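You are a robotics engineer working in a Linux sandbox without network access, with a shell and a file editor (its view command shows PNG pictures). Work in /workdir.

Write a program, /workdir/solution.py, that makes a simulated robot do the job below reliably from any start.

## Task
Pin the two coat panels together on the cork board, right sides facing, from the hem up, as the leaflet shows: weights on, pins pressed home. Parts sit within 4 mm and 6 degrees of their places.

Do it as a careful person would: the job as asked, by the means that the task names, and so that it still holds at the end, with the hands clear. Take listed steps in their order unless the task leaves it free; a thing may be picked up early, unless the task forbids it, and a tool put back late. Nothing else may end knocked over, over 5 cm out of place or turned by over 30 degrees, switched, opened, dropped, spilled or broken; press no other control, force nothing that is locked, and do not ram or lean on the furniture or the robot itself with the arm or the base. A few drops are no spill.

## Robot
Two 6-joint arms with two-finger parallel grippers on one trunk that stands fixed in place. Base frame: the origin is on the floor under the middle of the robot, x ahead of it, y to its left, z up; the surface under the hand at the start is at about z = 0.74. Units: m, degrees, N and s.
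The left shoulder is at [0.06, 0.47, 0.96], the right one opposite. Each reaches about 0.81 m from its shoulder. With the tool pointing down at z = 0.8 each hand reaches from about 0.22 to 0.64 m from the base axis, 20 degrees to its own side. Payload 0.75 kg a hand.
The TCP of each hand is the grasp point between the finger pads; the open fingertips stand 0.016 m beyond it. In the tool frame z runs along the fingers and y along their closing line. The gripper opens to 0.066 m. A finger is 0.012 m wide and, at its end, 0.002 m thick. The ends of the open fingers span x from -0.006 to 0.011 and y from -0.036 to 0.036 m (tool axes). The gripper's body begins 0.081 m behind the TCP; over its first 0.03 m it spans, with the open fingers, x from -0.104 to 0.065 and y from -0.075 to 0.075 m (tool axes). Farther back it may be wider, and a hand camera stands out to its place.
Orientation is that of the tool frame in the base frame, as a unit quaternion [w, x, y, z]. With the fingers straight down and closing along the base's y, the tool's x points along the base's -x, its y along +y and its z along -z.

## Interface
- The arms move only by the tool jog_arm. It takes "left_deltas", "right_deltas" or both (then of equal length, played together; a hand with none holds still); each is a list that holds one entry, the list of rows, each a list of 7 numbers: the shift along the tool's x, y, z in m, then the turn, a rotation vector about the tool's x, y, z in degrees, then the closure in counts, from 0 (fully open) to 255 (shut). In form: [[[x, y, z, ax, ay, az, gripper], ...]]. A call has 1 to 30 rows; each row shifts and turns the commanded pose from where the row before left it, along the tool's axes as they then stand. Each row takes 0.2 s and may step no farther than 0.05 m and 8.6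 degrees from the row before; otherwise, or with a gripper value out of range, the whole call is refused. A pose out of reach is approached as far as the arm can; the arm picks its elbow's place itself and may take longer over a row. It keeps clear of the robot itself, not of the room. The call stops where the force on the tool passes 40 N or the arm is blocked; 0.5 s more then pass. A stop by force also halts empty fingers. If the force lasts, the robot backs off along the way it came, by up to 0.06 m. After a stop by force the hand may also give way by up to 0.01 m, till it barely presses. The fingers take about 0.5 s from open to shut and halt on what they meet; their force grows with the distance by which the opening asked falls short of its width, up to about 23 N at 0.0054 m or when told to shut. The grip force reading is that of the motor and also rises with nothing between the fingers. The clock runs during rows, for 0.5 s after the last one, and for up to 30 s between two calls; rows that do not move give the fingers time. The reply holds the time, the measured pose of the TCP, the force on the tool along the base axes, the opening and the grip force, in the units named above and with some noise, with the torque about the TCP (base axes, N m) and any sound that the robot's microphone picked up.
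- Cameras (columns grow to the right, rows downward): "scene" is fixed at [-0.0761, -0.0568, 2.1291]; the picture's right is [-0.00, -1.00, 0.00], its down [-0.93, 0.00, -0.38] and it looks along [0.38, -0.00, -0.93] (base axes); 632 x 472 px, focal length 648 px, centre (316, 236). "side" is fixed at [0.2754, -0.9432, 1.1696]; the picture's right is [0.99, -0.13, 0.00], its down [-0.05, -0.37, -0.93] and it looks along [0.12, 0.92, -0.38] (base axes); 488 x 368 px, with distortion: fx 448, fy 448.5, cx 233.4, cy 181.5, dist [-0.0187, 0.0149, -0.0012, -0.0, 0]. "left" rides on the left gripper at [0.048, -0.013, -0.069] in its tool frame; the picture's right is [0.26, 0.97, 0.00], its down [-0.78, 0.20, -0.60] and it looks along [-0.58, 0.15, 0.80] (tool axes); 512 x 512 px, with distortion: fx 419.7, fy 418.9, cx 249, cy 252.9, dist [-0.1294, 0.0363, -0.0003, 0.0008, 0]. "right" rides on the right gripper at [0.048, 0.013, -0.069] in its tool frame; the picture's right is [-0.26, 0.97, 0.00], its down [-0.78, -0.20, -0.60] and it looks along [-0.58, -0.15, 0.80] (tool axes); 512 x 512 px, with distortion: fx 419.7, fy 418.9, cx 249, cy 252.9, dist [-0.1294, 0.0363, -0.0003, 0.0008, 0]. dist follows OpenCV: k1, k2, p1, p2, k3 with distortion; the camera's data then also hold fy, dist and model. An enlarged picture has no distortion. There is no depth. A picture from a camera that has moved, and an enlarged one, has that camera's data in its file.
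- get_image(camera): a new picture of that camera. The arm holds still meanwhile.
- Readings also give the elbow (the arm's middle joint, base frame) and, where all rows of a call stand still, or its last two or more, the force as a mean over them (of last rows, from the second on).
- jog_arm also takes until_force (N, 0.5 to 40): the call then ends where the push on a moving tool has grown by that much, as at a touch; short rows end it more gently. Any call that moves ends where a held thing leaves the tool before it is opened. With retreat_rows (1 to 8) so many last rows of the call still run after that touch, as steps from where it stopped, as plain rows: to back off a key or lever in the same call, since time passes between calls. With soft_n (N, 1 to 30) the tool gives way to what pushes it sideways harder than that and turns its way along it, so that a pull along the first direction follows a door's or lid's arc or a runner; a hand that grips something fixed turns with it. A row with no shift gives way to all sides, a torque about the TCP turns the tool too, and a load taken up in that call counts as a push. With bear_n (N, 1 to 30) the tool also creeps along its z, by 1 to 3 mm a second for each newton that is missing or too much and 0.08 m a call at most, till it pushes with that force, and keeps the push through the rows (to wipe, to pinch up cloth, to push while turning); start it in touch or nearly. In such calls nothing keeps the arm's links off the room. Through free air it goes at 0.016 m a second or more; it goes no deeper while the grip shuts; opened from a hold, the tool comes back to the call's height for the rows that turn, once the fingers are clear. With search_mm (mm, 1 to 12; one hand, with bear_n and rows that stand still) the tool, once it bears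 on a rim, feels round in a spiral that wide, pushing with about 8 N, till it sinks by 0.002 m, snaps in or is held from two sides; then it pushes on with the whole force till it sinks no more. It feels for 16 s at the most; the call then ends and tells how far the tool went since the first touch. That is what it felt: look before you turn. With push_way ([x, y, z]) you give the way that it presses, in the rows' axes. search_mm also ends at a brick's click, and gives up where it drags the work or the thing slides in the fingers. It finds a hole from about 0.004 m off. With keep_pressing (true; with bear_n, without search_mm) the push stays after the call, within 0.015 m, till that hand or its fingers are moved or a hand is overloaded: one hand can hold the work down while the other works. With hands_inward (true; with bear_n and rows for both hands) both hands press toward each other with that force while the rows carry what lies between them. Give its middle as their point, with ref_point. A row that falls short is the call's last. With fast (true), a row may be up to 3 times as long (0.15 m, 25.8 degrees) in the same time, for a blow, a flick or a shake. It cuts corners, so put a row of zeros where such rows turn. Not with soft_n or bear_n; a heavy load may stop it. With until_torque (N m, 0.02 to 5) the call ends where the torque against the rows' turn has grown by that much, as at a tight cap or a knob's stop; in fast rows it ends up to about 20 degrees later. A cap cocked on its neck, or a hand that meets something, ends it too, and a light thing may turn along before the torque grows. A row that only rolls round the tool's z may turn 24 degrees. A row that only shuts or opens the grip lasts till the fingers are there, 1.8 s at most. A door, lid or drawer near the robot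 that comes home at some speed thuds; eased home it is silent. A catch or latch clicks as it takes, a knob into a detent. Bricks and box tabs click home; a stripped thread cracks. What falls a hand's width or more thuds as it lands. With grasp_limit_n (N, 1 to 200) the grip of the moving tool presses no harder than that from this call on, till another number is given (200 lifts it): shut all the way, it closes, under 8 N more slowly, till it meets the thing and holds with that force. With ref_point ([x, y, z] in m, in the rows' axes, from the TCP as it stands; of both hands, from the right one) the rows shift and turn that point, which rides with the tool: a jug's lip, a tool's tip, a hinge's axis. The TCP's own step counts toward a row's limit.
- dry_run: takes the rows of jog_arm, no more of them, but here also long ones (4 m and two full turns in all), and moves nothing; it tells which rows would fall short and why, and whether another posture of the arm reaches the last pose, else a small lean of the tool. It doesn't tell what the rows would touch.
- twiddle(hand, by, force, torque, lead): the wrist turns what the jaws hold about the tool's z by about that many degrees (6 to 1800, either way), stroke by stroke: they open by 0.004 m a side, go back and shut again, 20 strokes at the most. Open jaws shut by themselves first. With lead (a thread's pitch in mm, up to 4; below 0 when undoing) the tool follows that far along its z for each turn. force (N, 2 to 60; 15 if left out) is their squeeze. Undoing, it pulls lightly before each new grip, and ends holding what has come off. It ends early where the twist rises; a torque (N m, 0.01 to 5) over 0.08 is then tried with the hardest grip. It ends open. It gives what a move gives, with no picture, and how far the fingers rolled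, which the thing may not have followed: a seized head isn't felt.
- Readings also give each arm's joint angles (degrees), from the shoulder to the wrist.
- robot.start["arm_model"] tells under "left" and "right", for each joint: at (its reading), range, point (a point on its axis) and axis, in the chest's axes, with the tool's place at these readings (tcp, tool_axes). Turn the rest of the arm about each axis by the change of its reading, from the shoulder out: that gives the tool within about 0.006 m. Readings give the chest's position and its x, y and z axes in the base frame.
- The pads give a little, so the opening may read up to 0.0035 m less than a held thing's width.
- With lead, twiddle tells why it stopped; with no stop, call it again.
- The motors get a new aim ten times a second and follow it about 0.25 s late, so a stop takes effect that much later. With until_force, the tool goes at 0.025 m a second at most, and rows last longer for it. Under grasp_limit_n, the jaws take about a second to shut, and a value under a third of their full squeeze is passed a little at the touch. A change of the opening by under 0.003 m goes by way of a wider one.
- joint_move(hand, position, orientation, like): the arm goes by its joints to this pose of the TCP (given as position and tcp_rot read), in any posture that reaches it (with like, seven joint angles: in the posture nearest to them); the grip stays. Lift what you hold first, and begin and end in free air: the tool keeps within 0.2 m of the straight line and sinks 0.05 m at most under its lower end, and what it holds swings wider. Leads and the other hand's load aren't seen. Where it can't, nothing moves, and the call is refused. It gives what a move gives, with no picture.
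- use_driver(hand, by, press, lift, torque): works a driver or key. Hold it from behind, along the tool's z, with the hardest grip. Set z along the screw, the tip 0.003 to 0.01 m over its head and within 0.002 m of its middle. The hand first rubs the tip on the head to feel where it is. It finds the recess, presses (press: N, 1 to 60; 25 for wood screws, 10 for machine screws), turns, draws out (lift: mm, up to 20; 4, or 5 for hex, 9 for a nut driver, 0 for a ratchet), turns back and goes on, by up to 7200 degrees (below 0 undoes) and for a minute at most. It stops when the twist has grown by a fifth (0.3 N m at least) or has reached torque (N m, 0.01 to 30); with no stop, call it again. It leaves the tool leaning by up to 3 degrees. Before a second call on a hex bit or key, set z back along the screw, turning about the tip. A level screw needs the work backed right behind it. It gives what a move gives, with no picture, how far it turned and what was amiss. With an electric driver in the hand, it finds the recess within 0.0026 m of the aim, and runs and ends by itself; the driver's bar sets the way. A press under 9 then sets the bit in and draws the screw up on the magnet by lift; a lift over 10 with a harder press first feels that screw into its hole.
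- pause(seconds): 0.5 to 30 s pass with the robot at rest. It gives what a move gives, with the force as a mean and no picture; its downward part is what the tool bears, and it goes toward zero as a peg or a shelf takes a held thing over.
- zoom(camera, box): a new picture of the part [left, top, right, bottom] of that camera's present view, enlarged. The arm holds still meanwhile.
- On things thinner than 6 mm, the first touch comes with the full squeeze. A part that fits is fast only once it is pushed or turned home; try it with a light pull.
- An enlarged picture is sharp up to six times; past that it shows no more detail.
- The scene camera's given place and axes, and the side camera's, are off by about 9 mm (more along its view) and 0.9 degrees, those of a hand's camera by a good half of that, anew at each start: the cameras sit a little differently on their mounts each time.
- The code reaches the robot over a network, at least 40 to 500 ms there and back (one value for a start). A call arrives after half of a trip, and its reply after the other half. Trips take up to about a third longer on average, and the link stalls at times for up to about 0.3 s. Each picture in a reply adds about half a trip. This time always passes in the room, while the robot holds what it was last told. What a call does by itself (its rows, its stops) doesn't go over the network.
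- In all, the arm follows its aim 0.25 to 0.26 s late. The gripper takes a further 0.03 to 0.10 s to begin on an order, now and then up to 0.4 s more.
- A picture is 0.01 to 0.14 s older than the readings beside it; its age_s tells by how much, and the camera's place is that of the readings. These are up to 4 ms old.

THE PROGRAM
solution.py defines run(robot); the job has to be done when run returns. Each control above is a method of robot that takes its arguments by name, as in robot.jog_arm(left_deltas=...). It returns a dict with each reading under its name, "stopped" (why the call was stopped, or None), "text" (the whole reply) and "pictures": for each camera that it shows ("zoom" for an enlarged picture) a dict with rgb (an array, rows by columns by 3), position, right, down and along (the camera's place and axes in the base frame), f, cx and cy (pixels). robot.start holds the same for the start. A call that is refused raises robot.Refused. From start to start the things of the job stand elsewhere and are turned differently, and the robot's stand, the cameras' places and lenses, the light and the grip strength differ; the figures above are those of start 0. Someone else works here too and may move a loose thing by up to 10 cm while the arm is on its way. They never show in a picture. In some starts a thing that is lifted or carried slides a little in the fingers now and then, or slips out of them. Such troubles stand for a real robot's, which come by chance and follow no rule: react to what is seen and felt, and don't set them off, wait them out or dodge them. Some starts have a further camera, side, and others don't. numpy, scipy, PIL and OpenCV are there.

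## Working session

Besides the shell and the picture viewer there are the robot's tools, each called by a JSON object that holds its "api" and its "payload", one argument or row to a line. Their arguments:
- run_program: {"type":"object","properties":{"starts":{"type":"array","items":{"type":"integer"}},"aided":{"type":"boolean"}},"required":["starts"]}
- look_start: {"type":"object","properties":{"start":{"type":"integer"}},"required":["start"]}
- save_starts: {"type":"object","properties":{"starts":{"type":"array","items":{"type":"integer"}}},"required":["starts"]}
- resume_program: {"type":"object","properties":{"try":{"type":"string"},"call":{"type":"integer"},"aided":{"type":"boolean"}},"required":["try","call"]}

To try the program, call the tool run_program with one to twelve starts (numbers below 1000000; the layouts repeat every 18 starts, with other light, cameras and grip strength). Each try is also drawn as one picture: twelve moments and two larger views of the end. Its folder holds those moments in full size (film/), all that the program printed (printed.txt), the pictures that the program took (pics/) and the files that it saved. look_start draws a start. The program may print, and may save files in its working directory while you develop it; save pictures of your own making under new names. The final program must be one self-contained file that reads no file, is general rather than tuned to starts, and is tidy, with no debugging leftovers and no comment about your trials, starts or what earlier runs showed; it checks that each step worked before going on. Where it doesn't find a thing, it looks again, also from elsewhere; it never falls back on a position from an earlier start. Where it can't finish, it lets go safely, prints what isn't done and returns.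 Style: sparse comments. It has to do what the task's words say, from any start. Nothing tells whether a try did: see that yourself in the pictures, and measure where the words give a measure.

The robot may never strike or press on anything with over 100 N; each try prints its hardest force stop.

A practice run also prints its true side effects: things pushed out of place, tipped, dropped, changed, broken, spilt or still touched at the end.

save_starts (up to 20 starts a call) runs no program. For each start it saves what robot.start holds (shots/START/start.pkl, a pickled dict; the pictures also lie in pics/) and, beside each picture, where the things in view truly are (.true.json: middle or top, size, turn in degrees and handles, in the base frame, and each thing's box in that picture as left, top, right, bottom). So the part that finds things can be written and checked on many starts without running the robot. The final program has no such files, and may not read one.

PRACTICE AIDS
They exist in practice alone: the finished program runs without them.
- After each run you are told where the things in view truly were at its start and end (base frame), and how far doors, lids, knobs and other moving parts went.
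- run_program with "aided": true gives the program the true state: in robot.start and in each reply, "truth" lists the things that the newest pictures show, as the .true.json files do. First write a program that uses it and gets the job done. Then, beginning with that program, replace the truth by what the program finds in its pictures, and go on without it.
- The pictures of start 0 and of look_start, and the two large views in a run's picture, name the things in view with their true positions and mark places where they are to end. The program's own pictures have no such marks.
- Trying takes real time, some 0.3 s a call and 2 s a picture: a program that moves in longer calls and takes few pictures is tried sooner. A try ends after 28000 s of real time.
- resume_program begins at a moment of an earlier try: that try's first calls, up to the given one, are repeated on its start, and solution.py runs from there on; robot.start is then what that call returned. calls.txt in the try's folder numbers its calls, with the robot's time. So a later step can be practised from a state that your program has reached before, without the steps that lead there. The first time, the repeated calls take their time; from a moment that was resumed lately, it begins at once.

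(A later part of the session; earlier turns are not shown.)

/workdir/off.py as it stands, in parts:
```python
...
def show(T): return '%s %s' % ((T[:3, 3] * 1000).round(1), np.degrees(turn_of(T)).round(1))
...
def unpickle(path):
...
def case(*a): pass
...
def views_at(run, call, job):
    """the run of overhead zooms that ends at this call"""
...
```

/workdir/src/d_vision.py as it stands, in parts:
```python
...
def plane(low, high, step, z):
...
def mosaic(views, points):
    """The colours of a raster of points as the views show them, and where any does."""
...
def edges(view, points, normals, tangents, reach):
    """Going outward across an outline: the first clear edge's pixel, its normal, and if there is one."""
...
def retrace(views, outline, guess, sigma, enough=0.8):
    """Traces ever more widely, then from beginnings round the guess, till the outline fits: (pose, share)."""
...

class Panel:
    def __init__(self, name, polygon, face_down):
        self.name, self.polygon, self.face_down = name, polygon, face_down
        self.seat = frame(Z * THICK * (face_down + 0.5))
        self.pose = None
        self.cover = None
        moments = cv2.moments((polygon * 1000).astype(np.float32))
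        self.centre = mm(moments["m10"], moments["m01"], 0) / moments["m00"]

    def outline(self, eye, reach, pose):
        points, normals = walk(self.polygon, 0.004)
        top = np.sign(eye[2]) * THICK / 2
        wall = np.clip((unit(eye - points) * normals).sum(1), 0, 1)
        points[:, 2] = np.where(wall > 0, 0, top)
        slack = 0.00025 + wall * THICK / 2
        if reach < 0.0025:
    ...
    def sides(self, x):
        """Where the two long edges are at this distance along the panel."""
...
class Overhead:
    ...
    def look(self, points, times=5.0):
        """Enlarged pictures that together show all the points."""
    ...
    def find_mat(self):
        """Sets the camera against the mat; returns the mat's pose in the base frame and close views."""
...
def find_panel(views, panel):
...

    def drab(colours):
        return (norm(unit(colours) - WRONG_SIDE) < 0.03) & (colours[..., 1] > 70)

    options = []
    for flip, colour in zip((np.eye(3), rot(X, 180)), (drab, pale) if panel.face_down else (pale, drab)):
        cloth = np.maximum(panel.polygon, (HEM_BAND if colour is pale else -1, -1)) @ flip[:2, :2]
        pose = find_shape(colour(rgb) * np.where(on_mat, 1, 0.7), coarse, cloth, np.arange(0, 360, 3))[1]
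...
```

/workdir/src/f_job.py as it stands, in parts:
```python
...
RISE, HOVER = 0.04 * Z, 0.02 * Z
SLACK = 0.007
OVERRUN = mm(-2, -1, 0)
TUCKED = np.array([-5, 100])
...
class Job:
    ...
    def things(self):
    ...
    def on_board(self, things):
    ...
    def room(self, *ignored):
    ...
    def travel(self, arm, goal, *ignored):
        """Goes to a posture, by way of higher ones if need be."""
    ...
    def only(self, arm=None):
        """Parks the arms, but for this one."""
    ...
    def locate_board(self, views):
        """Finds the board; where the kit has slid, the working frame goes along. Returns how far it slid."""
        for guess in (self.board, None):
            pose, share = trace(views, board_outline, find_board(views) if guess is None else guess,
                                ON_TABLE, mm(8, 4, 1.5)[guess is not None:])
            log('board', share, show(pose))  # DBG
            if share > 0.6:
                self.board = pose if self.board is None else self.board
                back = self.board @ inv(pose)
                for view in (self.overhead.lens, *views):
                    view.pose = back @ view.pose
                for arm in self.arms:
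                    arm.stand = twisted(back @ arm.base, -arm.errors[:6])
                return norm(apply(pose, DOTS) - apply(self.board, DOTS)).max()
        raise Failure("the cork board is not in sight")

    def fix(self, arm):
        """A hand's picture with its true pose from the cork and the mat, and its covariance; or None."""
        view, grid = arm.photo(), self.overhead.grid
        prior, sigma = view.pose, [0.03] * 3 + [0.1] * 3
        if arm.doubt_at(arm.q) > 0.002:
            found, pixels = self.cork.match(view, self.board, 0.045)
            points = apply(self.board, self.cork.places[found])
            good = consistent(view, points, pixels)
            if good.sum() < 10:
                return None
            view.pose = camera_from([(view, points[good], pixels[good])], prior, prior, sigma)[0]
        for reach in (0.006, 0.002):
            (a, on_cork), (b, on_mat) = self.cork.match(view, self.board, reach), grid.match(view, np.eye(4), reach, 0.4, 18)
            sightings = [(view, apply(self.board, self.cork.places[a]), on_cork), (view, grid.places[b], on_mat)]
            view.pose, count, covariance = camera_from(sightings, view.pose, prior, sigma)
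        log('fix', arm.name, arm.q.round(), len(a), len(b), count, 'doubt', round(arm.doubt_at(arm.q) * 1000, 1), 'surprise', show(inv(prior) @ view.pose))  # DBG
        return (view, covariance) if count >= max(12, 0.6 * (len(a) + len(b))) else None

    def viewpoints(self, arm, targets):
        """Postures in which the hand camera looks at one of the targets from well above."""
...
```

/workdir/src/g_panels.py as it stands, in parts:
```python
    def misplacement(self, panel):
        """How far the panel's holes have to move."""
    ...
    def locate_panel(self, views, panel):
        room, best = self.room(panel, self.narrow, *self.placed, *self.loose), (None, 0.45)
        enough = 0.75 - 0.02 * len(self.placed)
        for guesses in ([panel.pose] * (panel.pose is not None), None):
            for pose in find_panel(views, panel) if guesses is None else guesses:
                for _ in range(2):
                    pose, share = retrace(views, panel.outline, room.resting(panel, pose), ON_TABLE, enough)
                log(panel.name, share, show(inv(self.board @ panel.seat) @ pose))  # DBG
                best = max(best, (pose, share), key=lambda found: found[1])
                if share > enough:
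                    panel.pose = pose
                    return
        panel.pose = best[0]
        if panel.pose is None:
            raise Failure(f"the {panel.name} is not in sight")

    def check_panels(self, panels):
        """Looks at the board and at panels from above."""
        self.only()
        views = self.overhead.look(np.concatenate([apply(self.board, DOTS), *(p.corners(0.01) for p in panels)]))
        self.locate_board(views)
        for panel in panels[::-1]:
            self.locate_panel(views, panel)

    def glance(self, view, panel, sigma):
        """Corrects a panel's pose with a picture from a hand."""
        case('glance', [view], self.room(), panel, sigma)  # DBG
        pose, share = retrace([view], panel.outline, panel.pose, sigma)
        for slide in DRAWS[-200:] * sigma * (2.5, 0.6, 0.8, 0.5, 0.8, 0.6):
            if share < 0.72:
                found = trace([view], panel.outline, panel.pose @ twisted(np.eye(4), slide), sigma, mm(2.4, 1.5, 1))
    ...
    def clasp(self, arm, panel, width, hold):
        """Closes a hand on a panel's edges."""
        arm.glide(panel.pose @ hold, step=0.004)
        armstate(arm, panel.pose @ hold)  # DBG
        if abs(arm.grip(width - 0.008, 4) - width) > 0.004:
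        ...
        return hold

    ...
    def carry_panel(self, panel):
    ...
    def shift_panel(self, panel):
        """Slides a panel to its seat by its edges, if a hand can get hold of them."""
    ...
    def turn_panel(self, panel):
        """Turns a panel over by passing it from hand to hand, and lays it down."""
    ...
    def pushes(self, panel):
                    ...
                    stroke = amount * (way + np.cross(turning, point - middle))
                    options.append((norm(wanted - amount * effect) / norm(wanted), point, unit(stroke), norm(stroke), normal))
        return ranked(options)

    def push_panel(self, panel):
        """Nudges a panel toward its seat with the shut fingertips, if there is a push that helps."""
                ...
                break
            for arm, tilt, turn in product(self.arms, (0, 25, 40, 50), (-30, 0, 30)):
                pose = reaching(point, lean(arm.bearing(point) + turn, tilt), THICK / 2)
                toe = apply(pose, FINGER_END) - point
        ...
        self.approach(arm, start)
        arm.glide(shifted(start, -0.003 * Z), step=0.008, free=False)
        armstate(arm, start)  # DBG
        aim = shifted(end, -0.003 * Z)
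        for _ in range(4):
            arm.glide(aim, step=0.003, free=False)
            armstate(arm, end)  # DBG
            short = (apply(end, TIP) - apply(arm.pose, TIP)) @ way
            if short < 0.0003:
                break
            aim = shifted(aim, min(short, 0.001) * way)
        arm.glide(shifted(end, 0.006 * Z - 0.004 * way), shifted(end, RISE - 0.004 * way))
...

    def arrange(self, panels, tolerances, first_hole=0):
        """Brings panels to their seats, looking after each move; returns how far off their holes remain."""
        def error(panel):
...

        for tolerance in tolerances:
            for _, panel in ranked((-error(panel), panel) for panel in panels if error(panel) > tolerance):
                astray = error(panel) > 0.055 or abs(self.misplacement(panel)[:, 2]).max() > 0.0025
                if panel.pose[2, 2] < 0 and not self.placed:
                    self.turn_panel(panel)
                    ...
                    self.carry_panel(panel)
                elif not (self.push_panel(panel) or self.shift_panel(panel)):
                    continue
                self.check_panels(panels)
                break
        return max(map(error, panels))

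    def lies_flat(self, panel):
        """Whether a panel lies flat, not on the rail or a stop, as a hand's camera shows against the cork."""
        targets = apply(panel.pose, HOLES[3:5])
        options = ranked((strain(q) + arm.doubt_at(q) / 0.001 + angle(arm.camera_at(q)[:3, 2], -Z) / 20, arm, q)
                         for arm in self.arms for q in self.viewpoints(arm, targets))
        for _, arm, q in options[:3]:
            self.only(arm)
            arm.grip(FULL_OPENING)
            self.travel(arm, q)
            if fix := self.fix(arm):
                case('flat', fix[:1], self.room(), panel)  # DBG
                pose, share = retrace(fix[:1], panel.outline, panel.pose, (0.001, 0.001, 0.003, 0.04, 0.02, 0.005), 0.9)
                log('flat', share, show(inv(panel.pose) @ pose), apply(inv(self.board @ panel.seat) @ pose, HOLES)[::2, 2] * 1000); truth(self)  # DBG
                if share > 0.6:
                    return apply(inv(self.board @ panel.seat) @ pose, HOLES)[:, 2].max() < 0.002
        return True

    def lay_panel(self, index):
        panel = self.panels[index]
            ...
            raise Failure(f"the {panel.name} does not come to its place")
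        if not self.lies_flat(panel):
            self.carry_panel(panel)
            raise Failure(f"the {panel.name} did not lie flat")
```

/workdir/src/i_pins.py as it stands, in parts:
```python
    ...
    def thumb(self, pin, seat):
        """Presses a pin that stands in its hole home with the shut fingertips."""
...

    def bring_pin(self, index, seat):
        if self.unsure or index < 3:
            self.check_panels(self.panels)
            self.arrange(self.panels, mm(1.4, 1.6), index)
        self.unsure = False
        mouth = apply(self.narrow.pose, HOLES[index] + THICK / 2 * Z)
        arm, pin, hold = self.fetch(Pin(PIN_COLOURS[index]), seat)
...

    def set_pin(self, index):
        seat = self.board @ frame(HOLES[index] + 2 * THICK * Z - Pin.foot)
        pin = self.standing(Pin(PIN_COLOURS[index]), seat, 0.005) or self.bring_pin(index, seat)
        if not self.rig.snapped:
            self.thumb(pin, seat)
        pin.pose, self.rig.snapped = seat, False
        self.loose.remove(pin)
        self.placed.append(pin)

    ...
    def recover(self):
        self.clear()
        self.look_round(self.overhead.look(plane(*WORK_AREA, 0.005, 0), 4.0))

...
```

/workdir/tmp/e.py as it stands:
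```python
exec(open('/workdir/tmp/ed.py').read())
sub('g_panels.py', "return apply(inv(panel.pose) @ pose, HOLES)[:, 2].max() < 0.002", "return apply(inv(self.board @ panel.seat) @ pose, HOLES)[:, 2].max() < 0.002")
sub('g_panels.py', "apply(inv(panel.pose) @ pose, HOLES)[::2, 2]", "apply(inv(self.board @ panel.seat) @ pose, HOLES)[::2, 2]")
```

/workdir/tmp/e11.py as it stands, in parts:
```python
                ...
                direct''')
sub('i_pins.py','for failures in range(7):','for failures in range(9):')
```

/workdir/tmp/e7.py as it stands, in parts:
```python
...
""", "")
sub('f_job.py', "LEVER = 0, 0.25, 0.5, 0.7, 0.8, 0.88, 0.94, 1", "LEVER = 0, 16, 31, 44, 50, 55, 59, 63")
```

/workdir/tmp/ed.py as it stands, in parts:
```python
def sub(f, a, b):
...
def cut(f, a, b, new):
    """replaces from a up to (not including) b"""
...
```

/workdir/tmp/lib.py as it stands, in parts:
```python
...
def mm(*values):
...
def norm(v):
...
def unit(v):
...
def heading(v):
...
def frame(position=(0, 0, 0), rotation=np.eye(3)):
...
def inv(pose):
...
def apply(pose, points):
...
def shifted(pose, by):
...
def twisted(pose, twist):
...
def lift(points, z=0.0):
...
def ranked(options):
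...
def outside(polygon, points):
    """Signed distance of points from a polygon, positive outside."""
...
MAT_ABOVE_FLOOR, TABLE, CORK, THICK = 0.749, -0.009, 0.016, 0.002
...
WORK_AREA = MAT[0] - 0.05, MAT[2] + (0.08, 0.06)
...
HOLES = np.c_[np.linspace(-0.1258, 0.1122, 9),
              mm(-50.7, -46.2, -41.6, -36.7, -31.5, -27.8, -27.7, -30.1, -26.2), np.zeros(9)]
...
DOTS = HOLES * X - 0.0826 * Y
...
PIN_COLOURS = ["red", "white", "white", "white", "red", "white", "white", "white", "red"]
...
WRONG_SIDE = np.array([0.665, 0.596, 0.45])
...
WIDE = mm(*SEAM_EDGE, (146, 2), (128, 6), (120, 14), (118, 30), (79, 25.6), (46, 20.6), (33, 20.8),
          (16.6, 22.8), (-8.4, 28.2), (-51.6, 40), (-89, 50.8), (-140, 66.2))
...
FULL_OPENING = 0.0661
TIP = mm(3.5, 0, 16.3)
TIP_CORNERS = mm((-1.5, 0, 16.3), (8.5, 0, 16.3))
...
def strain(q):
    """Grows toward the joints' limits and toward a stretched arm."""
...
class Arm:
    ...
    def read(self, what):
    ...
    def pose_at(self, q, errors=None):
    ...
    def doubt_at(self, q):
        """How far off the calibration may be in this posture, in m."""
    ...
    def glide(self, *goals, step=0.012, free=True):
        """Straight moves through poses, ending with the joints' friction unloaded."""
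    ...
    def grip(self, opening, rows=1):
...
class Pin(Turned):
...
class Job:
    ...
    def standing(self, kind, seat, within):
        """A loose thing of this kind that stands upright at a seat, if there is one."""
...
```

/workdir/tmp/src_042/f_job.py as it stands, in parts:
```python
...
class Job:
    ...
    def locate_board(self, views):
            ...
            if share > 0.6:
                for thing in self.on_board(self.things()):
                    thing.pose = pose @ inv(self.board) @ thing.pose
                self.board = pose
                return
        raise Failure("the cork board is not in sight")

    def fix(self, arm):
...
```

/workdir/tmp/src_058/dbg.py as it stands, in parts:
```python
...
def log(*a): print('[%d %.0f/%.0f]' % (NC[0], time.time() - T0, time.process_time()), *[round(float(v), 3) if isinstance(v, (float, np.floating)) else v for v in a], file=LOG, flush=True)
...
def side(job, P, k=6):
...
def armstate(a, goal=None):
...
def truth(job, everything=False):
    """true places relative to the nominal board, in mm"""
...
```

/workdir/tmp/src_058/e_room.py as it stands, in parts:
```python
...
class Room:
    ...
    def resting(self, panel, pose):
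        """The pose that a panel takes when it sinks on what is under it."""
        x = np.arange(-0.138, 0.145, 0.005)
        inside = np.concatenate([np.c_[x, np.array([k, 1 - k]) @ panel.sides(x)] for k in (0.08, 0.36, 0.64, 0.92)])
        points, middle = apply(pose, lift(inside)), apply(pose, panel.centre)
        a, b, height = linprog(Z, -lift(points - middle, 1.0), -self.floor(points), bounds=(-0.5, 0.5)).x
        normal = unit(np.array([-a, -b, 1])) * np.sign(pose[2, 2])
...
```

```bash
cd /workdir && grep -l "\] slide" runs/*/log.txt; for d in runs/033_start3 runs/034* runs/035*; do echo == $d; grep -E "slide|panel [01]" $d/log.txt | tr -s ' ' | sed -E 's/^\[([0-9]+) [0-9\/]+\]/\1/; s/\[ /[/g; s/ \]/]/g' | cut -c1-110 | head -34; done 2>/dev/null | head -100
```

```text
runs/031_start3/log.txt
runs/032_start3/log.txt
runs/033_start3/log.txt
== runs/033_start3
196 narrow panel 0.939 [0.1 0.1 0.] [0. -0. 0.]
196 wide panel 1.0 [0.1 0.6 0.] [0. 0. 0.]
196 slide narrow panel 0.003 0.001 right [-18.95 -16.24 22.13] [-17.06 -15.05 22.13] 25.0
203 narrow panel 1.0 [0.6 1.3 0.] [-0. 0. -0.]
203 wide panel 1.0 [0.6 1.6 0.] [0. 0. -0.]
203 slide narrow panel 0.003 0.008 right [-18.42 -15.05 22.13] [-20.54 -17.53 22.13] 25.0
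210 narrow panel 0.983 [-0.1 0.3 0.] [-0. 0. 0.1]
210 wide panel 1.0 [-0.1 0.7 0.] [0. 0. 0.]
210 slide narrow panel 0.003 0.001 right [-19.13 -16.05 22.13] [-17.07 -15.07 22.13] 25.0
217 narrow panel 1.0 [2.1 2.2 0.] [-0. 0. 0.]
217 wide panel 1.0 [2.1 2.6 0.] [0. 0. 0.1]
217 slide wide panel 0.003 0.008 left [-16.94 20.39 20.13] [-20.59 16.64 20.13] 25.0
224 narrow panel 1.0 [1.8 1.9 0.] [-0. 0. -0.]
224 wide panel 1.0 [1.8 2.3 0.] [0. 0. 0.]
224 slide narrow panel 0.005 0.001 right [-17.22 -14.48 22.13] [-17. -15.09 22.13] 25.0
231 narrow panel 0.997 [2.2 2.4 0.] [-0. 0. 0.]
231 wide panel 1.0 [2.1 2.8 0.] [0. 0. 0.]
231 slide narrow panel 0.005 0.012 right [-16.83 -14.02 22.13] [-20.51 -17.59 22.13] 25.0
238 narrow panel 1.0 [2.2 2.4 0.] [-0. 0. 0.]
238 wide panel 1.0 [2.1 2.8 0.] [0. 0. 0.]
238 slide narrow panel 0.005 0.001 right [-16.82 -13.97 22.13] [-17. -15.09 22.13] 25.0
245 narrow panel 1.0 [2.2 2.5 0.] [-0. 0. 0.]
245 wide panel 1.0 [2.1 2.8 0.] [0. 0. 0.]
245 slide wide panel 0.005 0.012 left [-16.89 20.6 20.13] [-20.5 16.56 20.13] 25.0
252 narrow panel 1.0 [2.1 1.3 0.] [-0. 0. 0.2]
252 wide panel 1.0 [2.1 1.6 0.] [0. 0. 0.2]
== runs/034_start1
14 narrow panel 0.828 [0.2 -216.6 -4.] [180. 0. 0.]
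14 wide panel 0.768 [0.2 215.2 -2.] [0. -0. 0.]
74 wide panel 0.66 [1.5 -4. 0.] [-0. -0. -0.1]
74 wide panel 0.648 [1.5 -4. 0.] [-0. -0. -0.2]
74 wide panel 0.359 [-19.5 58.1 4.4] [175.4 -17.9 -2.4]
84 wide panel 0.947 [0.1 2.4 -0.] [-0. 0. 0.3]
95 wide panel 0.978 [-0.2 -0.4 0.] [-0. 0. 0.]
128 narrow panel 0.897 [-0.3 0.2 0.] [-0. 0. 0.1]
128 wide panel 1.0 [0.3 -0.2 -0.] [-0. 0. 0.1]
167 narrow panel 0.87 [-0.3 0.2 -0.] [-0. 0. 0.1]
167 wide panel 0.929 [0.4 0. -0.] [-0. 0. -0.1]
205 narrow panel 0.93 [-0.3 -0.2 -0.] [-0. 0. 0.1]
205 wide panel 0.97 [0.4 0.2 -0.] [-0. 0. -0.2]
252 narrow panel 0.917 [-0.2 -0.3 -0.] [-0. 0. 0.]
252 wide panel 0.949 [0.5 0. -0.] [-0. 0. -0.1]
272 narrow panel 0.935 [-0.3 -0.3 -0.] [-0. 0. 0.1]
272 wide panel 0.954 [0.1 0.8 -0.] [-0. 0. 0.]
274 narrow panel 0.92 [-0.2 -0.3 -0.] [-0. 0. 0.]
274 wide panel 0.939 [0.5 0. -0.] [-0. 0. -0.1]
311 narrow panel 0.933 [-0.3 -0.3 -0.] [-0. 0. 0.1]
311 wide panel 0.965 [0.2 0.8 -0.] [-0. 0. 0.1]
313 narrow panel 0.92 [-0.2 -0.3 -0.] [-0. 0. 0.1]
313 wide panel 0.96 [0.5 -0. -0.] [-0. 0. -0.]
350 narrow panel 0.937 [-0.3 -0.3 -0.] [-0. 0. 0.1]
350 wide panel 0.965 [0.3 0.8 -0.] [-0. 0. 0.1]
352 narrow panel 0.923 [-0.2 -0.3 -0.] [-0. 0. 0.1]
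352 wide panel 0.99 [0.4 0.2 -0.] [-0. 0. -0.2]
389 narrow panel 0.902 [-0.2 -0.5 -0.] [-0. 0. 0.1]
389 wide panel 1.0 [0.6 0.4 -0.] [-0. 0. 0.1]
391 narrow panel 0.912 [-0.2 -0.3 -0.] [0. 0. 0.1]
391 wide panel 0.98 [0.7 0.5 -0.] [-0. 0. 0.1]
411 narrow panel 0.895 [-0.2 -0.5 -0.] [-0. 0. 0.1]
411 wide panel 1.0 [0.6 0.4 -0.] [-0. 0. 0.1]
413 narrow panel 0.912 [-0.2 -0.3 -0.] [0. 0. 0.1]
== runs/034_start10
13 narrow panel 0.943 [0.1 -216.4 -4.] [180. 0. -0.]
13 wide panel 0.795 [0.2 215.5 -2.] [-0. 0. -0.]
76 wide panel 0.989 [-0.1 32.5 0.] [0. -0. -0.]
87 wide panel 0.98 [-0.3 -0.1 0.] [0. -0. 0.1]
122 narrow panel 0.987 [-3.3 12.8 3.] [0. 1.2 -0.2]
122 wide panel 0.992 [-0. 2.2 0.] [0. 0. -0.]
133 narrow panel 0.992 [-3.1 11.9 3.] [0. 1.2 -0.6]
133 wide panel 0.986 [-0.3 0. 0.] [0. -0. 0.]
133 cheapest carry the narrow panel 0.69
152 narrow panel 0.948 [-0. 1. 0.] [0. -0. 0.1]
152 wide panel 1.0 [-0.1 0.2 0.] [0. 0. 0.1]
160 narrow panel 0.959 [4.1 1.6 0.] [-0. 0. 0.1]
160 wide panel 0.913 [1.5 3.2 0.] [-0. 0. 0.1]
170 narrow panel 0.985 [3.4 -0.3 0.] [-0. 0. -0.2]
170 wide panel 0.938 [1.3 0.5 0.] [-0. -0. -0.2]
180 narrow panel 0.982 [3.2 -0.3 0.] [-0. 0. -0.2]
180 wide panel 0.939 [1.3 0.5 0.] [-0. 0. -0.2]
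190 narrow panel 0.969 [3. -0.3 0.] [-0. 0. -0.2]
190 wide panel 0.93 [1.1 0.5 0.] [0. 0. -0.2]
204 narrow panel 0.977 [2.1 -0.1 0.] [-0. 0. 0.]
204 wide panel 1.0 [2.1 0.3 0.] [0. 0. 0.]
217 narrow panel 0.966 [-0.1 0.1 0.] [-0. 0. -0.2]
217 wide panel 1.0 [0.1 0.5 0.] [0. 0. -0.2]
258 narrow panel 0.977 [-0. 0.1 0.] [-0. 0. -0.2]
258 wide panel 1.0 [0.1 0.5 0.] [0. 0. -0.2]
292 narrow panel 0.925 [-0. 0.1 0.] [-0. 0. -0.2]
292 wide panel 1.0 [0.1 0.5 0.] [0. 0. -0.2]
327 narrow panel 0.889 [-0.1 0.1 0.] [-0. 0. -0.2]
327 wide panel 1.0 [0.1 0.5 0.] [0. 0. -0.2]
426 narrow panel 0.704 [-0. 0.1 0.] [0. 0. -0.2]
426 wide panel 1.0 [0.1 0.5 0.] [0. 0. -0.2]
459 narrow panel 0.771 [-9.3 -1.8 3.1] [0. 1.2 0.4]
459 wide panel 0.799 [-3.4 -0.8 0.] [0. -0. 0.6]
461 narrow panel 0.587 [-8.3 -1.2 3.1] [-0. 1.3 0.6]
== runs/034_start15
11 narrow panel 0.756 [0.1 -216.7 -4.] [180. 0.1 0.]
11 wide panel 0.741 [0.1 215.1 -2.] [-0. 0. 0.1]
```

```bash
cd /workdir && cp -r src tmp/src_059 && cat tmp/ed.py && cat > tmp/e1.py <<'EOF'
exec(open('/workdir/tmp/ed.py').read())
# working frame = mat
sub('f_job.py', '''        self.only()
        mat, views = self.overhead.find_mat()
        for arm in self.arms:
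            arm.stand = inv(mat) @ arm.shoulder
        self.overhead.arms = self.arms
        self.look_round(views)

    def look_round(self, views):
        self.locate_board(views)
''', '''        self.only()
        self.look_round()

    def look_round(self):
        """Finds the mat and what lies on it; where the mat has slid, the working frame goes along."""
        mat, views = self.overhead.find_mat()
        log('MAT', mat[:2, 3] * 1000, heading(mat[:, 0]))  # DBG
        for arm in self.arms:
            arm.stand = inv(mat) @ arm.shoulder
        self.overhead.arms = self.arms
        self.locate_board(views)
''')
sub('f_job.py', '''where the kit has slid, the working frame goes along. Returns how far it slid."""''', '''where it has slid, what lies on it goes along. Returns how far it slid."""''')
sub('f_job.py', '''                back = self.board @ inv(pose)
                for view in (self.overhead.lens, *views):
                    view.pose = back @ view.pose
                for arm in self.arms:
                    arm.stand = twisted(back @ arm.base, -arm.errors[:6])
                return norm(apply(pose, DOTS) - apply(self.board, DOTS)).max()
''', '''                for thing in self.on_board(self.things()):
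                    thing.pose = pose @ inv(self.board) @ thing.pose
                slid, self.board = apply(pose, DOTS) - apply(self.board, DOTS), pose
                if norm(slid).max() > .001: log('SLID', slid[4] * 1000)  # DBG
                return norm(slid).max()
''')
sub('f_job.py', '''    def fix(self, arm):''', '''    def fix(self, arm, doubts):''')
sub('f_job.py', '''view.pose, [0.03] * 3 + [0.1] * 3''', '''view.pose, np.repeat(doubts, 3)''')
sub('f_job.py', '''self.fix(arm):''', '''self.fix(arm, (0.03, 0.1)):''')
sub('i_pins.py', '''self.look_round(self.overhead.look(plane(*WORK_AREA, 0.005, 0), 4.0))''', '''self.look_round()''')
sub('i_pins.py', '''    def bring_pin(self, index, seat):
        if self.unsure or index < 3:
            self.check_panels(self.panels)
            self.arrange(self.panels, mm(1.4, 1.6), index)
        self.unsure = False
''', '''    def pin_seat(self, index):
        return self.board @ frame(HOLES[index] + 2 * THICK * Z - Pin.foot)

    def bring_pin(self, index):
        if self.unsure or index < 3:
            self.check_panels(self.panels)
            self.arrange(self.panels, mm(1.4, 1.6), index)
        self.unsure, seat = False, self.pin_seat(index)
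''')
sub('i_pins.py', '''        seat = self.board @ frame(HOLES[index] + 2 * THICK * Z - Pin.foot)
        pin = self.standing(Pin(PIN_COLOURS[index]), seat, 0.005) or self.bring_pin(index, seat)
        if not self.rig.snapped:
            self.thumb(pin, seat)
        pin.pose, self.rig.snapped = seat, False
''', '''        pin = self.standing(Pin(PIN_COLOURS[index]), self.pin_seat(index), 0.005) or self.bring_pin(index)
        if not self.rig.snapped:
            self.thumb(pin, self.pin_seat(index))
        pin.pose, self.rig.snapped = self.pin_seat(index), False
''')
# colour check
sub('d_vision.py', '''    def drab(colours):
        return (norm(unit(colours) - WRONG_SIDE) < 0.03) & (colours[..., 1] > 70)

''', '')
sub('d_vision.py', '''class Panel:
''', '''def drab(colours):
    return (norm(unit(colours) - WRONG_SIDE) < 0.03) & (colours[..., 1] > 70)


class Panel:
''')
sub('d_vision.py', '''        self.pose = None
        self.cover = None
''', '''        self.pose = self.cover = None
        self.relaid = 0
''')
sub('d_vision.py', '''/ moments["m00"]
''', '''/ moments["m00"]
        x = np.arange(-0.138, 0.145, 0.005)
        self.inside = lift([np.c_[x, np.array([k, 1 - k]) @ self.sides(x)] for k in (0.08, 0.36, 0.64, 0.92)])

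    def belied(self, views, pose):
        """Whether the cloth's wrong side would be up in this pose, but its colour is not seen."""
        return (pose[2, 2] > 0) == self.face_down and drab(mosaic(views, apply(pose, self.inside))[0]).mean() < 0.25
''')
sub('e_room.py', '''        x = np.arange(-0.138, 0.145, 0.005)
        inside = np.concatenate([np.c_[x, np.array([k, 1 - k]) @ panel.sides(x)] for k in (0.08, 0.36, 0.64, 0.92)])
        points, middle = apply(pose, lift(inside)), apply(pose, panel.centre)
''', '''        points, middle = apply(pose, panel.inside.reshape(-1, 3)), apply(pose, panel.centre)
''')
sub('g_panels.py', '''ON_TABLE, enough)
''', '''ON_TABLE, enough)
                share -= 0.2 * panel.belied(views, pose)
                if panel.belied(views, pose): log('BELIED')  # DBG
''')
# clasp
sub('g_panels.py', '''        """Closes a hand on a panel's edges."""
        arm.glide(panel.pose @ hold, step=0.004)
''', '''        """Closes a hand on a panel's edges; in a shallow hold the fingertips bear on what is under it."""
        shallow = (apply(hold, TIP_CORNERS)[:, 2] * np.sign(hold[2, 2])).max() < THICK
        arm.glide(shifted(panel.pose @ hold, -BEARING * shallow * Z), step=0.004, free=not shallow)
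''')
sub('f_job.py', '''SLACK = 0.007
''', '''SLACK, BEARING = 0.007, 0.003
''')
# pushes
sub('g_panels.py', '''    def push_panel(self, panel):''', '''    def push_panel(self, panel, extra):''')
sub('g_panels.py', '''        arm.glide(shifted(start, -0.003 * Z), step=0.008, free=False)
        armstate(arm, start)  # DBG
        aim = shifted(end, -0.003 * Z)
''', '''        arm.glide(shifted(start, -(BEARING + extra / 2) * Z), step=0.008, free=False)
        armstate(arm, start)  # DBG
        aim = shifted(end, extra * way - (BEARING + extra / 2) * Z)
''')
sub('g_panels.py', '''apply(arm.pose, TIP)) @ way
''', '''apply(arm.pose, TIP)) @ way + extra
''')
sub('g_panels.py', '''min(short, 0.001) * way''', '''min(short, 0.0014) * way''')
sub('g_panels.py', '''        for tolerance in tolerances:
            for _, panel in ranked((-error(panel), panel) for panel in panels if error(panel) > tolerance):
                astray = error(panel) > 0.055 or abs(self.misplacement(panel)[:, 2]).max() > 0.0025
''', '''        futile = 0
        for tolerance in tolerances:
            for panel in sorted((panel for panel in panels if error(panel) > tolerance), key=error, reverse=True):
                before, raised = error(panel), abs(self.misplacement(panel)[:, 2]).max() > 0.0025
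                astray = raised or before > (0.016 if panel is self.narrow and not futile else 0.055)
                nudges = partial(self.push_panel, panel, 0.0012 * min(futile, 3)), partial(self.shift_panel, panel)
''')
sub('g_panels.py', '''                elif not (self.push_panel(panel) or self.shift_panel(panel)):
                    continue
                self.check_panels(panels)
''', '''                elif not any(nudge() for nudge in (nudges[::-1] if futile % 3 == 2 else nudges)):
                    continue
                self.check_panels(panels)
                futile = futile + 1 if error(panel) > 0.7 * before else 0
''')
sub('g_panels.py', '''                    options.append((norm(wanted - amount * effect) / norm(wanted), point, unit(stroke), norm(stroke), normal))
        return ranked(options)
''', '''                    left = norm(wanted - amount * effect) / norm(wanted)
                    options.append((left, point, unit(stroke), norm(stroke), normal))
        return ranked(options)

    def trips(self, start, end):
        """Whether a fingertip that slides over the cork would run into the wide panel's edge."""
        before, after = outside(WIDE, apply(inv(self.wide.pose), [start, end]))
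        return before > -0.001 and after < -0.004
''')
sub('g_panels.py', '''                break
            for arm, tilt, turn in product''', '''                break
            if panel is self.narrow and self.trips(point - 0.005 * way, point + distance * way):
                continue
            for arm, tilt, turn in product''')
# flat
cut('g_panels.py', '''    def lies_flat(self, panel):''', '''    def lay_panel''', '''    def lies_flat(self, panel):
        """Whether a panel lies flat, not on the rail or a stop, as a hand's camera shows from the side."""
        options = ranked((strain(q) + arm.doubt_at(q) / 0.001 - 8 * abs(arm.pose_at(q)[1, :3] @ arm.gaze), arm, q)
                         for arm in self.arms for q in self.viewpoints(arm, apply(panel.pose, HOLES[3:5])))
        for _, arm, q in options[:3]:
            self.only(arm)
            arm.grip(FULL_OPENING)
            self.travel(arm, q)
            if fix := self.fix(arm, (0.0015, 0.006)):
                case('flat', fix[:1], self.room(), panel)  # DBG
                pose, share = retrace(fix[:1], panel.outline, panel.pose, (0.001, 0.0002, 0.004, 0.02, 0.03, 0.001), 0.9)
                heights = apply(inv(self.board @ panel.seat) @ pose, HOLES)[:, 2]
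                log('flat', share, show(inv(panel.pose) @ pose), heights[::2] * 1000, arm.pose[:3, :3] @ arm.gaze); truth(self)  # DBG
                if share > 0.6:
                    return heights.max() < 0.0023
        return True

''')
sub('g_panels.py', '''        if not self.lies_flat(panel):
''', '''        if panel.relaid < 2 and not self.lies_flat(panel):
            panel.relaid += 1
''')
EOF
python3 tmp/e1.py && ./build.sh exp/full.py && diff <(cat tmp/src_059/[a-z]_*.py) <(cat src/[a-z]_*.py) | grep -c '^>'
```

```text
def sub(f, a, b):
    s = open('/workdir/src/'+f).read(); assert s.count(a) == 1, (f, a, s.count(a)); open('/workdir/src/'+f,'w').write(s.replace(a, b))
def cut(f, a, b, new):
    """replaces from a up to (not including) b"""
    s = open('/workdir/src/'+f).read(); i = s.index(a); j = s.index(b, i + 1) if b else len(s)
    open('/workdir/src/'+f,'w').write(s[:i] + new + s[j:])
73
```

```bash
cd /workdir && cat > tmp/e2.py <<'EOF'
exec(open('/workdir/tmp/ed.py').read())
cut('g_panels.py', '''    def arrange(self''', '''    def lies_flat''', '''    def move_panel(self, panel, futile):
        """Makes one move toward the panel's seat, the firmer the more were futile; tells whether there was one."""
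        off = self.misplacement(panel)
        far, raised = norm(off).max(), abs(off[:, 2]).max() > 0.0025
        if panel.pose[2, 2] < 0 and not self.placed:
            self.turn_panel(panel)
        elif (raised or far > 0.055) and not self.placed:
            self.carry_panel(panel)
        elif not (futile % 3 == 2 and self.shift_panel(panel) or self.push_panel(panel, 0.0012 * min(futile, 3))):
            if far < 0.016 or self.placed:
                return self.shift_panel(panel)
            self.carry_panel(panel)
        return True

    def arrange(self, panels, tolerances, first_hole=0):
        """Brings panels to their seats, looking after each move; returns how far off their holes remain."""
        def error(panel):
            return norm(self.misplacement(panel)[first_hole:]).max()

        futile = 0
        for tolerance in tolerances:
            for panel in sorted(panels, key=error, reverse=True):
                if (before := error(panel)) > tolerance and self.move_panel(panel, futile):
                    self.check_panels(panels)
                    futile = futile + 1 if error(panel) > max(0.7 * before, before - 0.003) else 0
                    break
        return max(map(error, panels))

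''')
EOF
python3 tmp/e2.py && cat > tmp/t1.py <<'EOF'
exec(open('/workdir/off.py').read())
class Stop(Exception): pass
def only(self, arm=None): raise Stop
Job.only = only
def fresh(run, k):
    job = unpickle('%s/step%d.pkl' % (run, k))
    for p in job.panels:
        q = Panel(p.name, p.polygon, p.face_down); p.inside, p.relaid = q.inside, 0
    return job
for run in ('059_start87', '059_start77'):
  job = fresh(run, 4)
  for y in (5, 10, 18, 26, 34, 45):
    job.narrow.pose = job.board @ shifted(job.narrow.seat, y / 1000 * Y); print('y', y, end=' ')
    try: job.move_panel(job.narrow, 0)
    except Stop: pass
# colour check on many runs
import re
for d in sorted(glob.glob('runs/058_*')):
    run = d[5:]
    L = open(d + '/log.txt').read().split('\n')
    out = []
    for k in (5, 17):
        try: job = fresh(run, k)
        except Exception as e: continue
        i = next(i for i, l in enumerate(L) if 'STEP %d ' % k in l)
        call = int([l for l in L[:i] if 'narrow panel 0' in l or 'narrow panel 1' in l][-1].split()[0][1:])
        views = views_at(run, call, job)
        out += [round(float(drab(mosaic(views, apply(shifted(job.narrow.pose, y * Y), job.narrow.inside))[0]).mean()), 2) for y in (0, .035)]
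    print(run, out)
EOF
python3 tmp/t1.py 2>&1 | cut -c1-150
```

```text
y 5 push right [-5.8  11.55 18.  ] [-7.34  1.29 18.  ] 0.0
y 10 push right [-11.92  16.27  18.  ] [-14.07   1.04  18.  ] 0.0
y 18 push right [-6.82 24.59 18.  ] [-5.95  1.3  18.  ] 0.0
y 26 push right [-12.95  32.3   18.  ] [-11.55   1.05  18.  ] 0.0
y 34 push right [-36.83  39.06  18.  ] [-37.64  -0.85  18.  ] 0.0
y 45    cheapest carry the narrow panel 2.182
carry right 0.038 [  3.5 -22.2  15. ] [   7.6 -179.8   -0. ]
y 5 push left [-2.76  6.99 21.22] [-4.3  -3.27 21.22] 40.0
y 10 push left [-8.78 11.72 21.22] [-10.94  -3.51  21.22] 40.0
y 18 push left [-3.68 20.08 21.22] [-2.83 -3.21 21.22] 40.0
y 26 push left [-3.69 28.1  21.22] [-2.54 -3.18 21.22] 40.0
y 34 push left [-33.33  34.57  21.22] [-34.16  -5.34  21.22] 40.0
y 45    cheapest carry the narrow panel 3.22
carry right 0.042 [-50.6 -27.9  12.8] [-169.1   -9.3  -54.9]
058_start100 [0.93, 0.12, 0.74, 0.14]
058_start73 [0.93, 0.12, 0.75, 0.14]
058_start76 [0.9, 0.14, 0.69, 0.14]
058_start77 [0.79, 0.13]
058_start80 [0.93, 0.14, 0.73, 0.14]
058_start81 [0.88, 0.14, 0.74, 0.15]
058_start84 [0.83, 0.14, 0.71, 0.14]
058_start85 [0.93, 0.13, 0.77, 0.14]
058_start86 [0.93, 0.14, 0.79, 0.18]
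058_start87 []
058_start89 [0.93, 0.12, 0.78, 0.14]
058_start93 [0.92, 0.12, 0.75, 0.17]
```

```bash
cd /workdir && sed -i 's/self.inside))\[0\]).mean() < 0.25/self.inside))[0]).mean() < 0.4/' src/d_vision.py && ./build.sh exp/full.py && python3 -m pyflakes solution.py 2>/dev/null | head; cp -r src tmp/src_060
```

```text
(no output)
```

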